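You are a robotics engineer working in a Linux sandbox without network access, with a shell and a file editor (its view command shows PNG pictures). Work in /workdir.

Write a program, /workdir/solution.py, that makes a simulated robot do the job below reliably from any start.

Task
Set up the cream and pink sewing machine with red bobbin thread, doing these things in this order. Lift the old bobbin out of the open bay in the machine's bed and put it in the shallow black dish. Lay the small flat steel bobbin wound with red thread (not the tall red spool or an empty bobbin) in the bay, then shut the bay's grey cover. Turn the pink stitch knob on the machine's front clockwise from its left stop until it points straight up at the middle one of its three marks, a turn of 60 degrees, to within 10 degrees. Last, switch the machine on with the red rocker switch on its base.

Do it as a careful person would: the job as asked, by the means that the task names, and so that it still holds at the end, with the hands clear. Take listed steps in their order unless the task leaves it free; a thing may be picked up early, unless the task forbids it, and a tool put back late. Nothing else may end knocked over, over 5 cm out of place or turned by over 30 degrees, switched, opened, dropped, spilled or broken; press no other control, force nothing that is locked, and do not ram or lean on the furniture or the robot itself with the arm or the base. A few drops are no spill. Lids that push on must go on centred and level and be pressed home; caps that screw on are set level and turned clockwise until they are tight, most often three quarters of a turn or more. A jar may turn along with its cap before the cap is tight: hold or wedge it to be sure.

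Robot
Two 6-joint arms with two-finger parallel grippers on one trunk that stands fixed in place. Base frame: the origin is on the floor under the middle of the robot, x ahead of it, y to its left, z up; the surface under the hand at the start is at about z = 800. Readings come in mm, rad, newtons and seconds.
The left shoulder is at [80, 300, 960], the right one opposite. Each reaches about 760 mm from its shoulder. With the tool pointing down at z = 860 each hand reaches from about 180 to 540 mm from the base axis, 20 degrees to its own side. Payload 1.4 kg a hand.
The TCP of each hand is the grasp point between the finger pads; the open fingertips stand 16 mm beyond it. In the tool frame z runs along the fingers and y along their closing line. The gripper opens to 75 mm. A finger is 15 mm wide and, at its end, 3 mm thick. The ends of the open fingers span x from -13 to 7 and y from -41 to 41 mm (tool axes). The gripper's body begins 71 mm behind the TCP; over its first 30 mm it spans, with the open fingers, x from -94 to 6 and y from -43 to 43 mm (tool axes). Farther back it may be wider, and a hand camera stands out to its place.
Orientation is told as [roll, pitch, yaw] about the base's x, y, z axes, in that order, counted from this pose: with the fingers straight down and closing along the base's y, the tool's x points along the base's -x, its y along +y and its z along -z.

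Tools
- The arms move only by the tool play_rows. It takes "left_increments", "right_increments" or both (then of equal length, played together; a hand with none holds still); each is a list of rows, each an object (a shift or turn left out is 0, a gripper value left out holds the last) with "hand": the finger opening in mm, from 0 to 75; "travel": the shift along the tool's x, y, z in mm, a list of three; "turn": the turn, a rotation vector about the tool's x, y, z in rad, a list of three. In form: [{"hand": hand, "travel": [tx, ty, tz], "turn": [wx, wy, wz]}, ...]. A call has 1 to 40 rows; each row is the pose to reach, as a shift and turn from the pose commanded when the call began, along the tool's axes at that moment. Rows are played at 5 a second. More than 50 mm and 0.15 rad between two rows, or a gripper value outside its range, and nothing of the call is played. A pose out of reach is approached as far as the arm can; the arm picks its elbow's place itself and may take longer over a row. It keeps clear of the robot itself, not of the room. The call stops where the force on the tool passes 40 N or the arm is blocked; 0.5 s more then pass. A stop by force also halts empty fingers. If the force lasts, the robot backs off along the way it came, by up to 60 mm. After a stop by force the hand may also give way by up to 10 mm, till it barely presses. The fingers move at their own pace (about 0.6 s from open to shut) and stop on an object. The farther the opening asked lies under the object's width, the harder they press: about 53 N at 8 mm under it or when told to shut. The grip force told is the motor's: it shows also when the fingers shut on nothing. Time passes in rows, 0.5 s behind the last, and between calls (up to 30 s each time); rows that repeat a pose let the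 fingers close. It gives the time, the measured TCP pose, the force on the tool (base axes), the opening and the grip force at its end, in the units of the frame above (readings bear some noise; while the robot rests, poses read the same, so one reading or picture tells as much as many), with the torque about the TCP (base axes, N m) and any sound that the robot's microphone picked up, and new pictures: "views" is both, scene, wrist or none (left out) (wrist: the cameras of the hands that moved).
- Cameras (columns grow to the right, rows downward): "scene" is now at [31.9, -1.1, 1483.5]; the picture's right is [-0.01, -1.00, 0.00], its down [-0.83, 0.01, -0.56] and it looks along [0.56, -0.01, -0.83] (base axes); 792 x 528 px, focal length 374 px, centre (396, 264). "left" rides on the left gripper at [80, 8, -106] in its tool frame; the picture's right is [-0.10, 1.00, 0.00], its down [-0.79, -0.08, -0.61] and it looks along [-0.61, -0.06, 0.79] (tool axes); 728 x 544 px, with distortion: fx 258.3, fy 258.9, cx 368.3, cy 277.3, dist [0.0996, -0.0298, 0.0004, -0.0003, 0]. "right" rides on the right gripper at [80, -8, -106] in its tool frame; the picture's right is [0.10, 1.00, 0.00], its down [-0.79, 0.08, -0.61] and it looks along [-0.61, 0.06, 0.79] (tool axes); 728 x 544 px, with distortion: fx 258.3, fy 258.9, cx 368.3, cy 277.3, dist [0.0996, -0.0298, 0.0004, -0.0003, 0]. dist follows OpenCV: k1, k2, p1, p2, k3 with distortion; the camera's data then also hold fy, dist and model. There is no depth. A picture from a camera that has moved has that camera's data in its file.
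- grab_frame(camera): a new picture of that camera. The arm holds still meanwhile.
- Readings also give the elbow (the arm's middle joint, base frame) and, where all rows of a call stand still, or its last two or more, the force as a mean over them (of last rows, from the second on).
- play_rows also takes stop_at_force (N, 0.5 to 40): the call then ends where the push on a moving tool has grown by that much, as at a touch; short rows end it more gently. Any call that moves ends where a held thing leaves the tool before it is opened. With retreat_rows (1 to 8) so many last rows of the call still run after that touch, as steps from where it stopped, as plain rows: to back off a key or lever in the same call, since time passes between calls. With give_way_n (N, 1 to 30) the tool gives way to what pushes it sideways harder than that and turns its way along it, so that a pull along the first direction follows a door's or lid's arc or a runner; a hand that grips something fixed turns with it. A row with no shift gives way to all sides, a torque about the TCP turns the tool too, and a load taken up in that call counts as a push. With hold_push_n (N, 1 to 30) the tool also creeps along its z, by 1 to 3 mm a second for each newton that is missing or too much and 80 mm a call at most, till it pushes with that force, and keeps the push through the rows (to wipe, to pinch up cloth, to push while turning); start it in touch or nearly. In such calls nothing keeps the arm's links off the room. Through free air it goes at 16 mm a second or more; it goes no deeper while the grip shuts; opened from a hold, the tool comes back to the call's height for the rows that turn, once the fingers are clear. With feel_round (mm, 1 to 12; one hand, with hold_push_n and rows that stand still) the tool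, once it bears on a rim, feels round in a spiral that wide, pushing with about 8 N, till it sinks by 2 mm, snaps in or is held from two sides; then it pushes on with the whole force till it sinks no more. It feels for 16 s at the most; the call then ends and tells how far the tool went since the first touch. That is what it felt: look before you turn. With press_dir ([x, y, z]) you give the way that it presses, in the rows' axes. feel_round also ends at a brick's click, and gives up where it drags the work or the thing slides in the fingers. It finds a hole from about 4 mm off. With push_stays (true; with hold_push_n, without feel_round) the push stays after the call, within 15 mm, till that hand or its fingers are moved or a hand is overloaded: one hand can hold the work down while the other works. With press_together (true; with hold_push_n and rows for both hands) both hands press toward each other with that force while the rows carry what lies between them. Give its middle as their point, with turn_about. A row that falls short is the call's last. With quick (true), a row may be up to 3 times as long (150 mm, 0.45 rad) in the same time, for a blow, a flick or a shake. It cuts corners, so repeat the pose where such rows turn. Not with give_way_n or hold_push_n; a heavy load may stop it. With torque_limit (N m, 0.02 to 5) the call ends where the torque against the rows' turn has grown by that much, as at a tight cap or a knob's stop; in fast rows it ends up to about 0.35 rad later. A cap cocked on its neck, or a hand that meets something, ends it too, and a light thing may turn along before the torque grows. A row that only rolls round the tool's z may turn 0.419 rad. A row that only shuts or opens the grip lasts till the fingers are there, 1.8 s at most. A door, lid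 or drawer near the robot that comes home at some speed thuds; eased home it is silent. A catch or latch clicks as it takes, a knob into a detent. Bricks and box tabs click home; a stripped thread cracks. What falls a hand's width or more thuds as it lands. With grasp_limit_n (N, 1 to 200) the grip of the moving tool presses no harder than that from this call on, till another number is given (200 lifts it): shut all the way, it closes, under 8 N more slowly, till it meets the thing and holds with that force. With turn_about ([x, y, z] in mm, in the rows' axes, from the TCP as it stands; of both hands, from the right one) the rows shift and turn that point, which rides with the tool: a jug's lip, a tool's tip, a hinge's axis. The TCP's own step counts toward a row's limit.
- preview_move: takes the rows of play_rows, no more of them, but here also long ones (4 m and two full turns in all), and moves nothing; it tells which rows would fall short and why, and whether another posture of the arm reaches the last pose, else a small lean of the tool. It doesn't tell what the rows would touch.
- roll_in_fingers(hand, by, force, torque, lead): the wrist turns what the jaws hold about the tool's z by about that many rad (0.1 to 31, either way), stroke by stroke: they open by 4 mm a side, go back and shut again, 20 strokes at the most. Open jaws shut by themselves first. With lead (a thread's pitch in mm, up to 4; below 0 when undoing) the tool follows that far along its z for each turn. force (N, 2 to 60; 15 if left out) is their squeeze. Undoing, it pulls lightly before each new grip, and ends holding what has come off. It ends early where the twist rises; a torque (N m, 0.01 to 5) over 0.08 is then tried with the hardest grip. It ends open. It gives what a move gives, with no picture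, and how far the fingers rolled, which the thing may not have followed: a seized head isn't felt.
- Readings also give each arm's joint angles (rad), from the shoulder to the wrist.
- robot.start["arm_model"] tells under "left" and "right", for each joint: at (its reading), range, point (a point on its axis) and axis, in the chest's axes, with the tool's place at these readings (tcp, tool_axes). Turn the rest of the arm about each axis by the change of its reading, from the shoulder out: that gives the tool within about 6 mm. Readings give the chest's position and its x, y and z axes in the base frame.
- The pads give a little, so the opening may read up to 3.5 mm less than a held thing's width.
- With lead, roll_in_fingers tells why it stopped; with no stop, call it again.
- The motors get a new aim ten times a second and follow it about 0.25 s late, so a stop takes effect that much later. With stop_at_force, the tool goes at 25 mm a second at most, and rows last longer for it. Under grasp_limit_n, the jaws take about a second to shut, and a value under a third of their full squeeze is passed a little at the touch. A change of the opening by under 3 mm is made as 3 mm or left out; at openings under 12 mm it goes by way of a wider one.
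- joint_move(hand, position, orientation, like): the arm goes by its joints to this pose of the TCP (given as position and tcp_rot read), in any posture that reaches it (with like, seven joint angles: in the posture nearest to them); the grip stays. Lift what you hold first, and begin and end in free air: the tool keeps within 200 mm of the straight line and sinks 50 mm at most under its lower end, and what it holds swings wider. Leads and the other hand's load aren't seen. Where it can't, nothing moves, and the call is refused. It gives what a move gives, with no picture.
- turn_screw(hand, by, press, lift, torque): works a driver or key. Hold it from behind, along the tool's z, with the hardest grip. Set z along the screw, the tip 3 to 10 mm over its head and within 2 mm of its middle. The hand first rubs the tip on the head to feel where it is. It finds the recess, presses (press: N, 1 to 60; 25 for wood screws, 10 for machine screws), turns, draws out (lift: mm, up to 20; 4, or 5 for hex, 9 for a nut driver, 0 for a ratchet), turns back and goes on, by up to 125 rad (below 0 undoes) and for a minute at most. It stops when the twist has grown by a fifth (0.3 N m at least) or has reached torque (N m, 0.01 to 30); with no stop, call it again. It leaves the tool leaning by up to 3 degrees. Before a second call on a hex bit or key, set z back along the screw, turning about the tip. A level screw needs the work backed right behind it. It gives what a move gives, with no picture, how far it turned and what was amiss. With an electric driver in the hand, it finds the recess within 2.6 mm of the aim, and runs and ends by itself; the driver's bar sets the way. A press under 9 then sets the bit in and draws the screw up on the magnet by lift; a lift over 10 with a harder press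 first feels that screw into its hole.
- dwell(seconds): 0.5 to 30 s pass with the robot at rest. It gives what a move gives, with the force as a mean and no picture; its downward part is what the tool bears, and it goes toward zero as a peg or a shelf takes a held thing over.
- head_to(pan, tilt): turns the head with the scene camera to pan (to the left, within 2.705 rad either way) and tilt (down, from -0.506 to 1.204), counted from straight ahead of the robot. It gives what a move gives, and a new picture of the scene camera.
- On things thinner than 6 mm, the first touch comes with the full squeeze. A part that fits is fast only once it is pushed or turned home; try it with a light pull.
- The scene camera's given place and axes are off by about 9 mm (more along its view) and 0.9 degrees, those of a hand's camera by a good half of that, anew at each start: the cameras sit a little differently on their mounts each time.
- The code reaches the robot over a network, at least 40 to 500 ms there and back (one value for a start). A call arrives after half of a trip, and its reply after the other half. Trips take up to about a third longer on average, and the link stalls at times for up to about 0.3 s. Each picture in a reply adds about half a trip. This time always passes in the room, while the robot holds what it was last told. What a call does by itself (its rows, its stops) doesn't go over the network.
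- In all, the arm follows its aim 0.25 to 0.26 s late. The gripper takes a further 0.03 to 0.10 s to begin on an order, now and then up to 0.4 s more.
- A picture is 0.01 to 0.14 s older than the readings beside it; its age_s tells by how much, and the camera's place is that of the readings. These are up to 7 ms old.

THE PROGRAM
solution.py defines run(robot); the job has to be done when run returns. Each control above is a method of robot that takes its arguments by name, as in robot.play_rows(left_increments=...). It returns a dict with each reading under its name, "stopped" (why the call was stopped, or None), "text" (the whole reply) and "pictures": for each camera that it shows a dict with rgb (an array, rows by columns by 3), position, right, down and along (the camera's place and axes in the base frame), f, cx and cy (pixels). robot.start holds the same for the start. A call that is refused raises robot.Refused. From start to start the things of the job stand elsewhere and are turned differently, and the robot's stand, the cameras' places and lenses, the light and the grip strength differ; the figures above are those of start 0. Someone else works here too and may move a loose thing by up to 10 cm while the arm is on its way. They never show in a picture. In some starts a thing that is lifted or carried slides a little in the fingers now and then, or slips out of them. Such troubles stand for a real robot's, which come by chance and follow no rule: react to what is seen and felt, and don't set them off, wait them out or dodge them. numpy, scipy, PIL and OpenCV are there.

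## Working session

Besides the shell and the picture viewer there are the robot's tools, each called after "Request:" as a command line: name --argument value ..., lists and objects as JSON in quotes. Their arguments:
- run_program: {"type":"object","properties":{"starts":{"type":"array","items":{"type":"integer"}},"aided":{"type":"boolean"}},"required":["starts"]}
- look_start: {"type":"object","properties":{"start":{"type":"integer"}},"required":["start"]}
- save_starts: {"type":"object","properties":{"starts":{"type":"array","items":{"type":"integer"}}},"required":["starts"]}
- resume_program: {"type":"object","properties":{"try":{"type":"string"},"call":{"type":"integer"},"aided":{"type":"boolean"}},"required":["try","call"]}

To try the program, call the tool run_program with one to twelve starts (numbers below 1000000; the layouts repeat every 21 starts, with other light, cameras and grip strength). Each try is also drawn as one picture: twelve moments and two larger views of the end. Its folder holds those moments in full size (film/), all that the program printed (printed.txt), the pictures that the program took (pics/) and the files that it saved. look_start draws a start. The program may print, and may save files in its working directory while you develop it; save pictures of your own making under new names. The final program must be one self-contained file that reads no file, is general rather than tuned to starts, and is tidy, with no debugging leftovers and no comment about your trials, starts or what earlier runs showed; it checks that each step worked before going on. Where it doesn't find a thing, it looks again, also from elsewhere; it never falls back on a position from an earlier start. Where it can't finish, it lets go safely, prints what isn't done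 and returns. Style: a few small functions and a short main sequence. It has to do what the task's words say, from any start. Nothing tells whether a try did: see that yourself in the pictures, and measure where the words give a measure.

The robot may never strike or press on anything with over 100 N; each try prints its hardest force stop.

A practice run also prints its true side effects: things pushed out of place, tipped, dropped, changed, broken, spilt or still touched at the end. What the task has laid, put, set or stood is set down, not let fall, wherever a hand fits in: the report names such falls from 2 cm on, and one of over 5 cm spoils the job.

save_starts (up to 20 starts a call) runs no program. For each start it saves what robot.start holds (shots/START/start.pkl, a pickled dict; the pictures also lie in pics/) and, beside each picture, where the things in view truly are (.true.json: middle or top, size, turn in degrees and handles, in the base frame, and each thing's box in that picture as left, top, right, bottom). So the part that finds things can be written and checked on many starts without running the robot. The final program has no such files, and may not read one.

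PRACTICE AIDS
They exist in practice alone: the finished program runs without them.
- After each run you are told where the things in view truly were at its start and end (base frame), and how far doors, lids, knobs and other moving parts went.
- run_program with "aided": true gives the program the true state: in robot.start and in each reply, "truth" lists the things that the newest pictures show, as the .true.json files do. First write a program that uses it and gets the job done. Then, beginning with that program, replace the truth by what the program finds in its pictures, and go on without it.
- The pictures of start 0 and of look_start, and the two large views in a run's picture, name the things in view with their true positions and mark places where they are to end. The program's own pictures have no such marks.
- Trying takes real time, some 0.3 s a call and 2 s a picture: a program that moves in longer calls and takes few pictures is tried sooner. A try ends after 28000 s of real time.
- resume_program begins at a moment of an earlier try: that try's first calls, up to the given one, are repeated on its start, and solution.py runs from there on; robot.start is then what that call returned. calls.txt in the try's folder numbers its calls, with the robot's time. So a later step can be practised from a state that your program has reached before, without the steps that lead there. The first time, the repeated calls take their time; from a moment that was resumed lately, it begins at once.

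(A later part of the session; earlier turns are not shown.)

```bash
cd /workdir; ls; cat dev/core.py
```

```text
dev
pics
runs
shots
solution.py
start0
"""Fit the red bobbin to the sewing machine, set the stitch knob and switch on.

All places are in mm in the machine's frame: the origin lies on the floor under the middle
of the bobbin bay, x points into the machine's front, y to the left, z up. The arms read
their poses too roughly for this job, so before each fine move the hand camera finds the
true pose from the machine's outlines, and the move is steered by that.
"""
from collections import namedtuple

import cv2
import numpy as np
from numpy.linalg import inv, norm
from scipy.ndimage import gaussian_filter1d
from scipy.spatial.transform import Rotation

BENCH = 800.0
BAY = np.array([0.0, 0.0, 843.0])          # middle of the bay's floor
TIP = np.array([6.5, 0.0, 16.0])           # tool frame: the fingertips' corner next to the camera

# Mixes of red, green and blue that are higher inside an outline than outside it.
PINK, GREEN, CREAM = (1, -1, 0), (-1, 1, 0), (0, -.3, 1.3)
PALE, GREY, LIGHT = (.9, -.2, 0), (-1, .3, 0), (.33, .33, .33)

# The machine's parts as rounded boxes: x, y and z spans, rounding, colour, and how many
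# points to follow on the left, right, top and bottom outline.
PARTS = [
    ((35, 40), (87.5, 116.9), (977, 1002.3), 1, GREEN, (4, 4, 4, 4)),           # sew key
    ((38.8, 147), (66, 140.5), (939.4, 1095.2), 21.5, PINK, (10, 0, 4, 5)),     # head
    ((30, 160), (-210.8, -90.5), (865, 1005), 21, PALE, (8, 10, 0, 0)),         # pillar
    ((30, 160), (-210.8, -125), (865, 1101), 21, PALE, (0, 0, 4, 0)),           # its top
    ((41, 105), (-98, 78), (1010, 1091), 28, PALE, (0, 0, 6, 0)),               # arm
    ((45.4, 45.4), (-45, 25.4), (1018.6, 1044.7), 0, GREY, (3, 3, 5, 5)),       # display
    ((-32.8, -25), (-188.6, -172.2), (813.5, 841.8), 1, PINK, (4, 4, 3, 3)),    # rocker
    ((-25.3, 195), (30, 200.8), (801, 855), 9, CREAM, (5, 0, 0, 10)),           # base, left
    ((-25.3, 195), (-210.7, -30), (801, 855), 9, CREAM, (0, 5, 0, 10)),         # base, right
    ((-24, -24), (-29.7, 29.7), (799.7, 838.5), 0, CREAM, (0, 0, 8, 8)),        # block under the bay
    ((-24, -24), (-29.7, 29.7), (799.7, 838.5), 0, LIGHT, (6, 6, 0, 0)),
]
KNOB, KNOB_RADIUS = np.array([22.0, -150.3, 989.8]), 19.7                       # its disc's face

# Corners of a shut finger (tool frame): three on its outer edge, three on its far edge.
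FINGER = np.array([[5.3, 3.5, 11.5], [6.6, 6.66, -12.4], [7.7, 18.8, -44.3],
                   [6.5, 0.64, 18.5], [-7.7, -0.22, 15.7], [-44.4, 1.54, -26.9]])

Outline = namedtuple("Outline", "points outward along mix")
rng = np.random.default_rng(0)


class Unfinished(Exception):
    """A step could not be done."""


# ---------------------------------------------------------------- geometry

def unit(v):
    return v / norm(v, axis=-1, keepdims=True)


def pose(rotation=np.eye(3), position=(0, 0, 0)):
    result = np.eye(4)
    result[:3, :3], result[:3, 3] = rotation, position
    return result


def twist(x):
    """The pose of a shift x[:3] and a rotation vector x[3:]."""
    return pose(Rotation.from_rotvec(x[3:]).as_matrix(), x[:3])


def untwist(matrix):
    return np.r_[matrix[:3, 3], Rotation.from_matrix(matrix[:3, :3]).as_rotvec()]


def carry(matrix, points):
    return np.asarray(points, float) @ matrix[:3, :3].T + matrix[:3, 3]


def tool_axes(roll_pitch_yaw):
    return Rotation.from_euler("xyz", roll_pitch_yaw).as_matrix() @ np.diag([-1.0, 1.0, -1.0])


def aim(point, lean, yaw=0.0, roll=0.0, at=TIP):
    """The tool pose with the tool point `at` on `point`; lean 0 is down, 90 ahead (degrees)."""
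    axes = tool_axes(np.radians([0, -lean, yaw])) @ Rotation.from_euler("z", roll, degrees=True).as_matrix()
    return pose(axes, np.asarray(point, float) - axes @ at)


def camera_pose(picture):
    axes = np.array([picture["right"], picture["down"], picture["along"]]).T
    return pose(Rotation.from_matrix(axes).as_matrix(), picture["position"])


# ---------------------------------------------------------------- seeing

class View:
    """A picture, its camera's pose, and the pixels that the hand leaves free."""

    def __init__(self, picture, camera):
        self.picture, self.camera = picture, camera
        self.rgb = picture["rgb"].astype(np.float32)
        self.free = np.zeros(self.rgb.shape[:2], np.uint8)
        self.free[4:-4, 4:-4] = 1

    def project(self, points):
        p = self.picture
        c = carry(inv(self.camera), points)
        xy = c[..., :2] / np.maximum(c[..., 2:], 1e-3)
        k1, k2 = p.get("dist", (0, 0))[:2]
        r2 = np.minimum((xy ** 2).sum(-1, keepdims=True), 3.2)
        return xy * (1 + k1 * r2 + k2 * r2 ** 2) * [p["f"], p.get("fy", p["f"])] + [p["cx"], p["cy"]]

    def sample(self, pixels, image=None):
        image = self.rgb if image is None else image
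        grid = np.clip(pixels, -9, 9999).astype(np.float32).reshape(len(pixels), -1, 2)
        return cv2.remap(image, grid, None, cv2.INTER_LINEAR).reshape(pixels.shape[:-1] + image.shape[2:])

    def sees(self, points):
        return self.sample(self.project(points), self.free) > 0

    def hide(self, corners):
        """Mark the convex body with these corners as blocking the view."""
        hull = cv2.convexHull(self.project(corners).astype(np.int32))
        cv2.fillConvexPoly(self.free, hull, 0)
        cv2.polylines(self.free, [hull], True, 0, 7)

    def find_edges(self, outline, reach):
        """For each outline point: the nearest edge's pixel, the way across it, and if there is one."""
        pixels = self.project(outline.points)
        along = unit(self.project(outline.points + outline.along) - pixels + 1e-9)
        across = along[:, ::-1] * [-1, 1]
        across *= np.sign(((self.project(outline.points + outline.outward) - pixels) * across).sum(1))[:, None]
        steps = np.arange(-reach - 2, reach + 2.1, 0.5)
        lines = pixels[:, None] + steps[:, None] * across[:, None]
        colours = sum(self.sample(lines + side * along[:, None]) for side in (-1.5, 0, 1.5)) / 3
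        fall = -2 * gaussian_filter1d((colours * outline.mix[:, None]).sum(2), 1.6, axis=1, order=1)
        fall /= colours.mean((1, 2))[:, None] + 10
        best = (fall * np.exp(-0.35 * (steps / reach) ** 2))[:, 4:-4].argmax(1) + 4
        n = np.arange(len(best))
        for _ in range(2):
            best += np.sign(fall[n, best + 1] - fall[n, best - 1]).astype(int) * (
                np.maximum(fall[n, best + 1], fall[n, best - 1]) > fall[n, best])
        before, peak, after = fall[n, best - 1], fall[n, best], fall[n, best + 1]
        found = (peak >= np.maximum(before, after)) & (peak > 0.015) & self.sees(outline.points)
        shift = steps[best] + found * 0.25 * (before - after) / np.minimum(before - 2 * peak + after, -1e-9)
        return pixels + shift[:, None] * across, across, found


def fit_camera(view, outline_from, before, after, spread, wide=20, tries=1):
    """Find x so that a camera at before @ twist(x) @ after sees the outline where the picture
    has it; x is expected within `spread`. Returns x and the share of the outline that fits."""
    def misses(x, edges, across, found):
        view.camera = before @ twist(x * spread) @ after
        return ((view.project(outline.points) - edges) * across).sum(1) * found

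    best = (np.zeros(6), 0.0)
    for attempt in range(tries):
        x = rng.normal(size=6) * (attempt > 0)
        for reach in [r for r in (20, 14, 10, 7, 5, 4, 3, 2, 2) if r <= wide]:
            view.camera = before @ twist(x * spread) @ after
            outline = outline_from(view.camera[:3, 3])
            edges = view.find_edges(outline, reach)
            miss = misses(x, *edges)
            slope = np.stack([(misses(x + d, *edges) - miss) * 100 for d in np.eye(6) / 100], 1)
            step, scale = np.zeros(6), max(reach / 4, 0.5)
            for slack in (4, 2, 1, 1):
                weight = (scale * (1 + ((miss + slope @ step) / (scale * slack)) ** 2)) ** -2
                step = -np.linalg.solve(slope.T * weight @ slope + np.eye(6), slope.T * weight @ miss + x)
            x = x + step
        share = ((abs(misses(x, *edges)) < 1) & edges[2]).sum() / max(view.sees(outline.points).sum(), 45)
        best = max(best, (x, share), key=lambda result: result[1])
        if share > 0.8:
            break
    view.camera = before @ twist(best[0] * spread) @ after
    return best[0] * spread, best[1]


def machine_profile():
    """Rows of y, z, outward y and z, front x, back x, rounding and colour mix."""
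    rows = []
    for xs, ys, zs, rounding, mix, counts in PARTS:
        for (axis, sign), count in zip([(0, 1), (0, -1), (1, 1), (1, -1)], counts):
            low, high = (zs, ys)[axis]
            for t in np.linspace(low + rounding + 4, high - rounding - 4, count):
                place, outward = [t, t], [0, 0]
                place[axis], outward[axis] = (ys, zs)[axis][sign > 0], sign
                rows.append([*place, *outward, *xs, rounding, *mix])
    for angle in np.radians(np.arange(0, 360, 20)):
        outward = np.array([np.cos(angle), np.sin(angle)])
        rows.append([*(KNOB[1:] + KNOB_RADIUS * outward), *outward, KNOB[0], 30, 1, *PINK])
    return np.array(rows, float)


def machine_outline(eye, profile=machine_profile()):
    """The machine's outline as seen from `eye`."""
    outward = np.c_[np.zeros(len(profile)), profile[:, 2:4]]
    along = np.cross(outward, [1, 0, 0])
    front, back, rounding = profile[:, 4:7].T
    side_shows = ((eye[1:] - profile[:, :2]) * profile[:, 2:4]).sum(1) > 0
    core = np.c_[np.where(side_shows, back - rounding, front + rounding), profile[:, :2]]
    core -= rounding[:, None] * outward
    grazing = unit(np.cross(along, core - eye))
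    grazing *= np.sign((grazing * outward).sum(1))[:, None]
    return Outline(core + rounding[:, None] * grazing, grazing, along, profile[:, 7:])


def finger_outline(gap):
    """The open fingers' outline in the tool frame."""
    rows = []
    for side in (1, -1):
        corners = (FINGER + [0, gap / 2, 0]) * [1, side, 1]
        for a, b, count, outward in [(1, 0, 8, side), (2, 1, 10, side), (4, 5, 10, -side)]:
            edge = corners[b] - corners[a]
            rows += [[corners[a] + t * edge, [0, outward, 0], unit(edge)] for t in np.linspace(.15, .85, count)]
        rows += [[(corners[0] + corners[3]) / 2, [1, 0, 1], [0, 1, 0]]] * 2
    points, outward, along = np.array(rows, float).transpose(1, 0, 2)
    return Outline(points, outward, along, -np.tile(LIGHT, (len(rows), 1)))


def find_machine(robot):
    """The machine's frame in the base frame, from the head camera."""
    for pan, tilt in [(0.05, 0.9), (0.35, 0.8), (-0.3, 0.8), (0.05, 0.6)]:
        picture = robot.head_to(pan=pan, tilt=tilt)["pictures"]["scene"]
        view = View(picture, camera_pose(picture))
        home, share = fit_machine(view)
        if share > 0.45:
            return home
    raise Unfinished("the sewing machine was not found")


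def fit_machine(view):
    """Fit the machine in a head camera view, starting from the blobs that may be its pink head."""
    camera, head = view.camera, np.array([70.0, 103.0, 1040.0])
    xy, colours = top_view(view, head[2], (300, 950), (-500, 700), 3)
    red, green, blue = np.moveaxis(colours / (colours.sum(2, keepdims=True) + 10), 2, 0)
    heads = sorted(blobs((red - green > 0.15) & (blue - green > 0.02)), key=np.sum)[-3:]
    best = (np.eye(4), 0.0)
    for blob in heads[::-1]:
        for yaw in (0, 0.25, -0.25):
            guess = twist(np.r_[xy[blob].mean(0), head[2], 0, 0, yaw])
            _, share = fit_camera(view, machine_outline, pose(position=head), inv(guess) @ camera,
                                  np.array([15, 15, 8, .015, .015, .07]), tries=8)
            best = max(best, (view.camera, share), key=lambda result: result[1])
            if best[1] > 0.6:
                break
        if best[1] > 0.6:
            break
    view.camera = best[0]
    bay = camera @ inv(view.camera) @ pose(position=BAY)
    return twist(np.r_[bay[:2, 3], 0, 0, 0, untwist(bay)[5]]), best[1]


def top_view(view, z, x_span, y_span, step):
    """The picture laid on the level plane at height z: the cells' places and colours."""
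    xy = np.stack(np.meshgrid(np.arange(*x_span, step), np.arange(*y_span, step), indexing="ij"), 2)
    return xy, view.sample(view.project(np.dstack([xy, np.full(xy.shape[:2], z)])))


def blobs(mask, least=6):
    count, labels, stats, _ = cv2.connectedComponentsWithStats(mask.astype(np.uint8))
    return [labels == i for i in range(1, count) if stats[i, cv2.CC_STAT_AREA] >= least]


# ---------------------------------------------------------------- moving

class Arm:
    """One arm, moved by true tool poses in the machine's frame."""

    def __init__(self, robot, side):
        self.robot, self.side = robot, side
        self.home = np.eye(4)                  # the machine's frame in the base frame
        self.error = np.eye(4)                 # the true tool pose in the frame of the read one
        self.located = False
        self.take(robot.start)
        self.command = self.read
        self.mount = inv(self.read) @ camera_pose(robot.start["pictures"][side])

    def take(self, reply):
        self.read = pose(tool_axes(reply[self.side + "_tcp_rot"]), reply[self.side + "_position"])
        self.gap = reply[self.side + "_finger_gap"]
        return reply

    @property
    def pose(self):
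        return inv(self.home) @ self.read @ self.error

    @property
    def tip(self):
        return carry(self.pose, TIP)

    def play(self, commands, hand=None, **options):
        """Play a list of commanded poses (base frame)."""
        shifts = [untwist(inv(self.command) @ command) for command in commands]
        rows = [{"travel": x[:3].tolist(), "turn": x[3:].tolist()} for x in shifts]
        if hand is not None:
            rows = [dict(row, hand=hand) for row in rows]
        reply = self.take(self.robot.play_rows(**{self.side + "_increments": rows}, **options))
        self.command = self.read if reply["stopped"] else commands[-1]
        return reply

    def glide(self, command, pace=25.0, **options):
        """Go straight to a commanded pose, at about `pace` mm a row, easing in and out."""
        x = untwist(inv(self.command) @ command)
        count = int(min(37, np.ceil(1.3 * max(norm(x[:3]) / pace, norm(x[3:]) / 0.11, 0.1))))
        t = np.minimum(np.arange(1, count + 3) / count, 1)
        t -= 0.3 * np.sin(2 * np.pi * t) / (2 * np.pi)
        return self.play([self.command @ twist(x * share) for share in t], **options)

    def go(self, target, **options):
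        """Move to a tool pose; friction leaves the tool some mm off it."""
        return self.glide(self.home @ target @ inv(self.error), **options)

    def nudge(self, target, **options):
        """Move the command on by what the tool lacks of a pose, to work against friction."""
        return self.glide(self.command @ self.error @ inv(self.pose) @ target @ inv(self.error), **options)

    def off(self, target):
        """How far the fingertips are from where that tool pose has them."""
        return carry(target, TIP) - self.tip

    def settle(self, target, within=1.0):
        for _ in range(8):
            if np.all(abs(self.off(target)) < within):
                break
            self.nudge(target)

    def grip(self, gap, force=200):
        return self.play([self.command] * 2, hand=gap, grasp_limit_n=force)

    def picture(self):
        return self.play([self.command], views="wrist")["pictures"][self.side]

    def calibrate(self):
        """Find how the camera sits on the hand, from the open fingers in its picture."""
        view, outline = View(self.picture(), self.mount), finger_outline(self.gap)
        _, share = fit_camera(view, lambda eye: outline, self.mount, np.eye(4),
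                              np.array([3, 3, 5.5, .005, .005, .005]), tries=6)
        if share > 0.7:
            self.mount = view.camera
        return share > 0.7

    def view(self):
        """A picture from the hand camera, placed by the present estimate of the tool's pose."""
        view, half = View(self.picture(), self.mount), self.gap / 2
        finger = np.array([[7, 3, 17], [-9, 0, 17], [7, 27, -50], [7, 28, -68], [-90, 28, -68], [-85, -1, -68], [7, -1, -68]])
        for side in (1, -1):
            view.hide((finger + [0, half, 0]) * [1, side, 1])
        view.hide([[x, y, z] for x in (9, -90) for y in (-44, 44) for z in (-57, -110)])
        view.camera = self.pose @ self.mount
        return view

    def look(self):
        """Correct the tool's pose by the machine's outline. Returns the view, or None if it won't fit."""
        view = self.view()
        near, far = np.array([4, 4, 4, .015, .015, .015]), np.array([14, 14, 14, .05, .05, .05])
        for spread, wide, tries in [(near, 10, 3), (far, 20, 40)][not self.located:]:
            x, share = fit_camera(view, machine_outline, self.pose, self.mount, spread, wide, tries)
            if share > 0.65:
                self.error, self.located = self.error @ twist(x), True
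                return view
        return None
```

```bash
cd /workdir; cat dev/e3.py; echo ------; cat dev/wrap.py; echo -----; cat dev/ld.py; echo ----; cat dev/kin.py; echo ----; cat dev/mont.py; echo ----; cat dev/crop.py; ls runs dev
```

```text
def begin(robot):
    L,R=Arm(robot,'left'),Arm(robot,'right')
    R.go(aim([340,-430,930],42));L.go(aim([340,330,930],42))
    note('cal',L.calibrate(),R.calibrate())
    L.home=R.home=find_machine(robot);note(untwist(L.home))
    return L,R
def run(robot):
    L,R=begin(robot)
    L.go(aim([-110,20,930],43),hand=34);L.look()
    T=aim([-15,0,895],43);L.go(T);L.look()
    L.take(robot.dwell(seconds=2));note('dwell',L.tip)
    T=aim([1,0,875],43);L.nudge(T);L.settle(T);L.look();L.settle(T);L.look()
    for z in(868,861,854,848,845,845):
        L.nudge(aim([1,0,z],43))
    L.look()
    L.grip(0,20);L.look()
    for z in(851,858,866,880):
        L.nudge(aim([1,0,z],43))
    L.look()
    L.go(aim([-80,0,885],43));L.look()
    L.go(aim([-200,-170,860],43));L.look()
    for z in(830,815,808,805): L.nudge(aim([-200,-170,z],43))
    L.look();L.grip(34);L.go(aim([-200,-170,880],43));L.look()
    for x in (269,300,330):
      for lean,yaw in((43,0),(30,0),(43,-40)):
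        T=aim([x,30,802],lean,yaw);d=untwist(inv(L.command)@T)
        r=robot.preview_move(left_increments=[dict(travel=d[:3].tolist(),turn=d[3:].tolist())]);note(x,lean,yaw,r['text'][:250])
------


# ======== development wrapper
import pickle as _pk
np.set_printoptions(precision=1, suppress=True, linewidth=170)
_LOG = []; _TXT = open('trace.txt', 'w'); _N = [0]
def note(*a): print(*a, file=_TXT, flush=True)
def _keep(name, r, **k):
    r = dict(r); r['call'] = name; r['n'] = _N[0]; r.update(k)
    if r.get('pictures'):
        r['pictures'] = {c: {a: (cv2.imencode('.png', b)[1] if a == 'rgb' else b) for a, b in p.items()} for c, p in r['pictures'].items()}
    _LOG.append(r)
class _Proxy:
    def __init__(s, robot): s._r = robot; s.start = robot.start; s.Refused = robot.Refused; _keep('start', robot.start)
    def __getattr__(s, name):
        def call(**k):
            r = getattr(s._r, name)(**k); _N[0] += 1; _keep(name, r, args=k); return r
        return call
def _truth(r):
    out = []
    for t in r.get('truth') or []:
        if t['name'] in ('fitted bobbin', 'red bobbin'): out.append(f"{t['name'][:3]}{t['centre']}t{t['tilt']}")
        if t['name'] in ('bobbin cover', 'stitch dial', 'sewing machine power switch'): out.append(f"{t['name'].split()[-1]}={t['now']}")
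    return ' '.join(out)
_play, _look, _view = Arm.play, Arm.look, Arm.view
def _play2(s, commands, **k):
    r = _play(s, commands, **k)
    extra = [f'{a}={r[a]}' for a in r if 'sound' in a or 'heard' in a]
    note(_N[0], s.side[0], r['t'], 'tip', s.tip, 'lag', commands[-1][:3, 3] - s.read[:3, 3], 'F', np.array(r[s.side + '_wrist_force']), 'gap', s.gap, r['stopped'] or '', *extra)
    _LOG[-1].update(pose=s.pose)
    return r
def _view2(s):
    v = _view(s); _LOG[-1].update(pose=s.pose, mount=s.mount, home=s.home, side=s.side); return v
def _look2(s):
    before = s.tip; v = _look(s); x = untwist(s.error); a = Rotation.from_matrix(s.pose[:3, :3] @ np.diag([-1., 1, -1])).as_euler('xyz', degrees=True)
    _LOG[-1].update(pose=s.pose, ok=v is not None)
    note(_N[0], s.side[0], 'LOOK', v is not None, 'tip', s.tip, 'moved', s.tip - before, 'att', a, _truth(_LOG[-1]))
    return v
Arm.play, Arm.look, Arm.view = _play2, _look2, _view2
_run = run
def run(robot):
    try: _run(_Proxy(robot))
    finally: _pk.dump(_LOG, open('log.pkl', 'wb'))
-----
import pickle,cv2,numpy as np
def load(run):
    L=pickle.load(open(f'/workdir/runs/{run}/log.pkl','rb'))
    for r in L:
        for c,p in (r.get('pictures') or {}).items():
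            if p['rgb'].ndim<3: p['rgb']=cv2.imdecode(p['rgb'],cv2.IMREAD_COLOR)
    return L
----
import numpy as np,pickle
from scipy.spatial.transform import Rotation as Ro
from scipy.optimize import least_squares
st0=pickle.load(open('/workdir/shots/0/start.pkl','rb'))
R0=np.diag([-1.,1,-1])
def rpy(r,p,y): return Ro.from_euler('xyz',[r,p,y]).as_matrix()@R0
def fk(hand,q,model=st0['arm_model'],pts=False):
    m=model[hand];R=np.eye(3);t=np.zeros(3);P=[];A=[]
    for i in range(7):
        a=np.array(m['axis'][i]);p=np.array(m['point'][i])
        P.append(R@p+t+[0,0,960]);A.append(R@a)
        if not a.any(): continue
        Ri=Ro.from_rotvec(a/np.linalg.norm(a)*(q[i]-m['at'][i])).as_matrix()
        t=R@(p-Ri@p)+t;R=R@Ri
    T=Ro.from_matrix(np.array(m['tool_axes']).T).as_matrix()
    o=(R@np.array(m['tcp'])+t+[0,0,960],R@T)
    return o+(np.array(P),np.array(A)) if pts else o
def ik(hand,p,R,q0=None):
    m=st0['arm_model'][hand];idx=[0,1,3,4,5,6]
    q0=np.array(m['at']) if q0 is None else np.array(q0)
    rg=np.array(m['range'])[idx]
    def f(x):
        q=np.zeros(7);q[idx]=x;pp,RR=fk(hand,q)
        return np.r_[pp-p,200*Ro.from_matrix(RR@R.T).as_rotvec()]
    s=least_squares(f,q0[idx],bounds=(rg[:,0],rg[:,1]))
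    q=np.zeros(7);q[idx]=s.x
    return q,np.linalg.norm(s.fun)
if __name__=='__main__':
    np.set_printoptions(precision=2,suppress=True,linewidth=150)
    for hand,name,ps,pit in [('left','bay',[(540,-10,852),(640,40,852),(590,190,852)],[0,20,30,45]),('left','dish',[(340,-180,815),(440,-130,815),(440,-130,900)],[0,20,30,45]),('left','red',[(269,30,810),(415,-86,810),(567,83,810),(361,221,810),(269,30,900)],[0,20,30,45]),
      ('right','bay',[(540,-10,852),(640,40,852),(590,190,852)],[20,30,45]),
      ('right','knob',[(556,-160,990),(656,-110,990),(606,40,990),(456,-160,990)],[60,75,90]),('right','sw',[(507,-190,830),(607,-140,830),(557,10,830),(430,-190,860)],[45,60,75,90])]:
        for p in ps:
            for a in pit:
                q,e=ik(hand,np.array(p),rpy(0,-np.radians(a),0));print(hand,name,p,a,q,round(e,1))
----
import sys
from PIL import Image,ImageDraw
# mont.py out cols scale files...  (wrist pictures are turned upright)
out,cols,sc=sys.argv[1],int(sys.argv[2]),float(sys.argv[3]);fs=sys.argv[4:]
W,H=int(728*sc),int(544*sc)
im=Image.new('RGB',(W*cols,H*((len(fs)+cols-1)//cols)))
for i,f in enumerate(fs):
    a=Image.open(f).convert('RGB')
    if 'left' in f or 'right' in f: a=a.rotate(180)
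    a=a.resize((W,H),Image.LANCZOS);ImageDraw.Draw(a).text((4,4),f[-40:],fill=(255,255,0))
    im.paste(a,(W*(i%cols),H*(i//cols)))
im.save(out)
----
import sys
from PIL import Image,ImageDraw
import numpy as np
# crop.py out  file x0 y0 x1 y1 scale [file ...]   coordinates in the upright picture; with tick marks
out=sys.argv[1];a=sys.argv[2:];ims=[]
while a:
    f=a[0];x0,y0,x1,y1,sc=map(int,a[1:6]);a=a[6:]
    im=Image.open(f).convert('RGB')
    if 'left' in f or 'right' in f: im=im.rotate(180)
    im=im.crop((x0,y0,x1,y1)).resize(((x1-x0)*sc,(y1-y0)*sc),Image.BICUBIC)
    im=Image.fromarray((255*(np.array(im)/255.)**0.8).astype(np.uint8))
    d=ImageDraw.Draw(im);st=10 if sc>=5 else 20
    for x in range(-(-x0//st)*st,x1,st):
        X=(x-x0+.5)*sc;d.line([X,0,X,6],fill=(0,255,255));d.text((X+2,6),str(x),fill=(0,255,255))
        for y in range(-(-y0//st)*st,y1,st): d.point([X,(y-y0+.5)*sc],fill=(0,255,255))
    for y in range(-(-y0//st)*st,y1,st):
        Y=(y-y0+.5)*sc;d.line([0,Y,6,Y],fill=(0,255,255));d.text((8,Y-5),str(y),fill=(0,255,255))
    ims.append(im)
W=1600;x=y=h=0;pos=[]
for im in ims:
    if x+im.width>W and x:x=0;y+=h;h=0
    pos.append((x,y));x+=im.width+4;h=max(h,im.height+4)
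o=Image.new('RGB',(max(p[0]+i.width for p,i in zip(pos,ims)),y+h))
for p,im in zip(pos,ims):o.paste(im,p)
o.save(out)
dev:
a.png
b.png
ba.pkl
ba.py
core.py
crop.py
e1.py
e2.py
e3.py
hand.pkl
hand.py
handfit.py
kin.py
ld.py
lib.py
m0.png
m1.png
mfit.py
mont.py
mviews.py
t1.py
t2.py
t3.py
t4.py
tab.py
vis.py
wrap.py
xs.pkl

runs:
003_start3
004_start0
004_start2
004_start8
005_start0
006_start0
```

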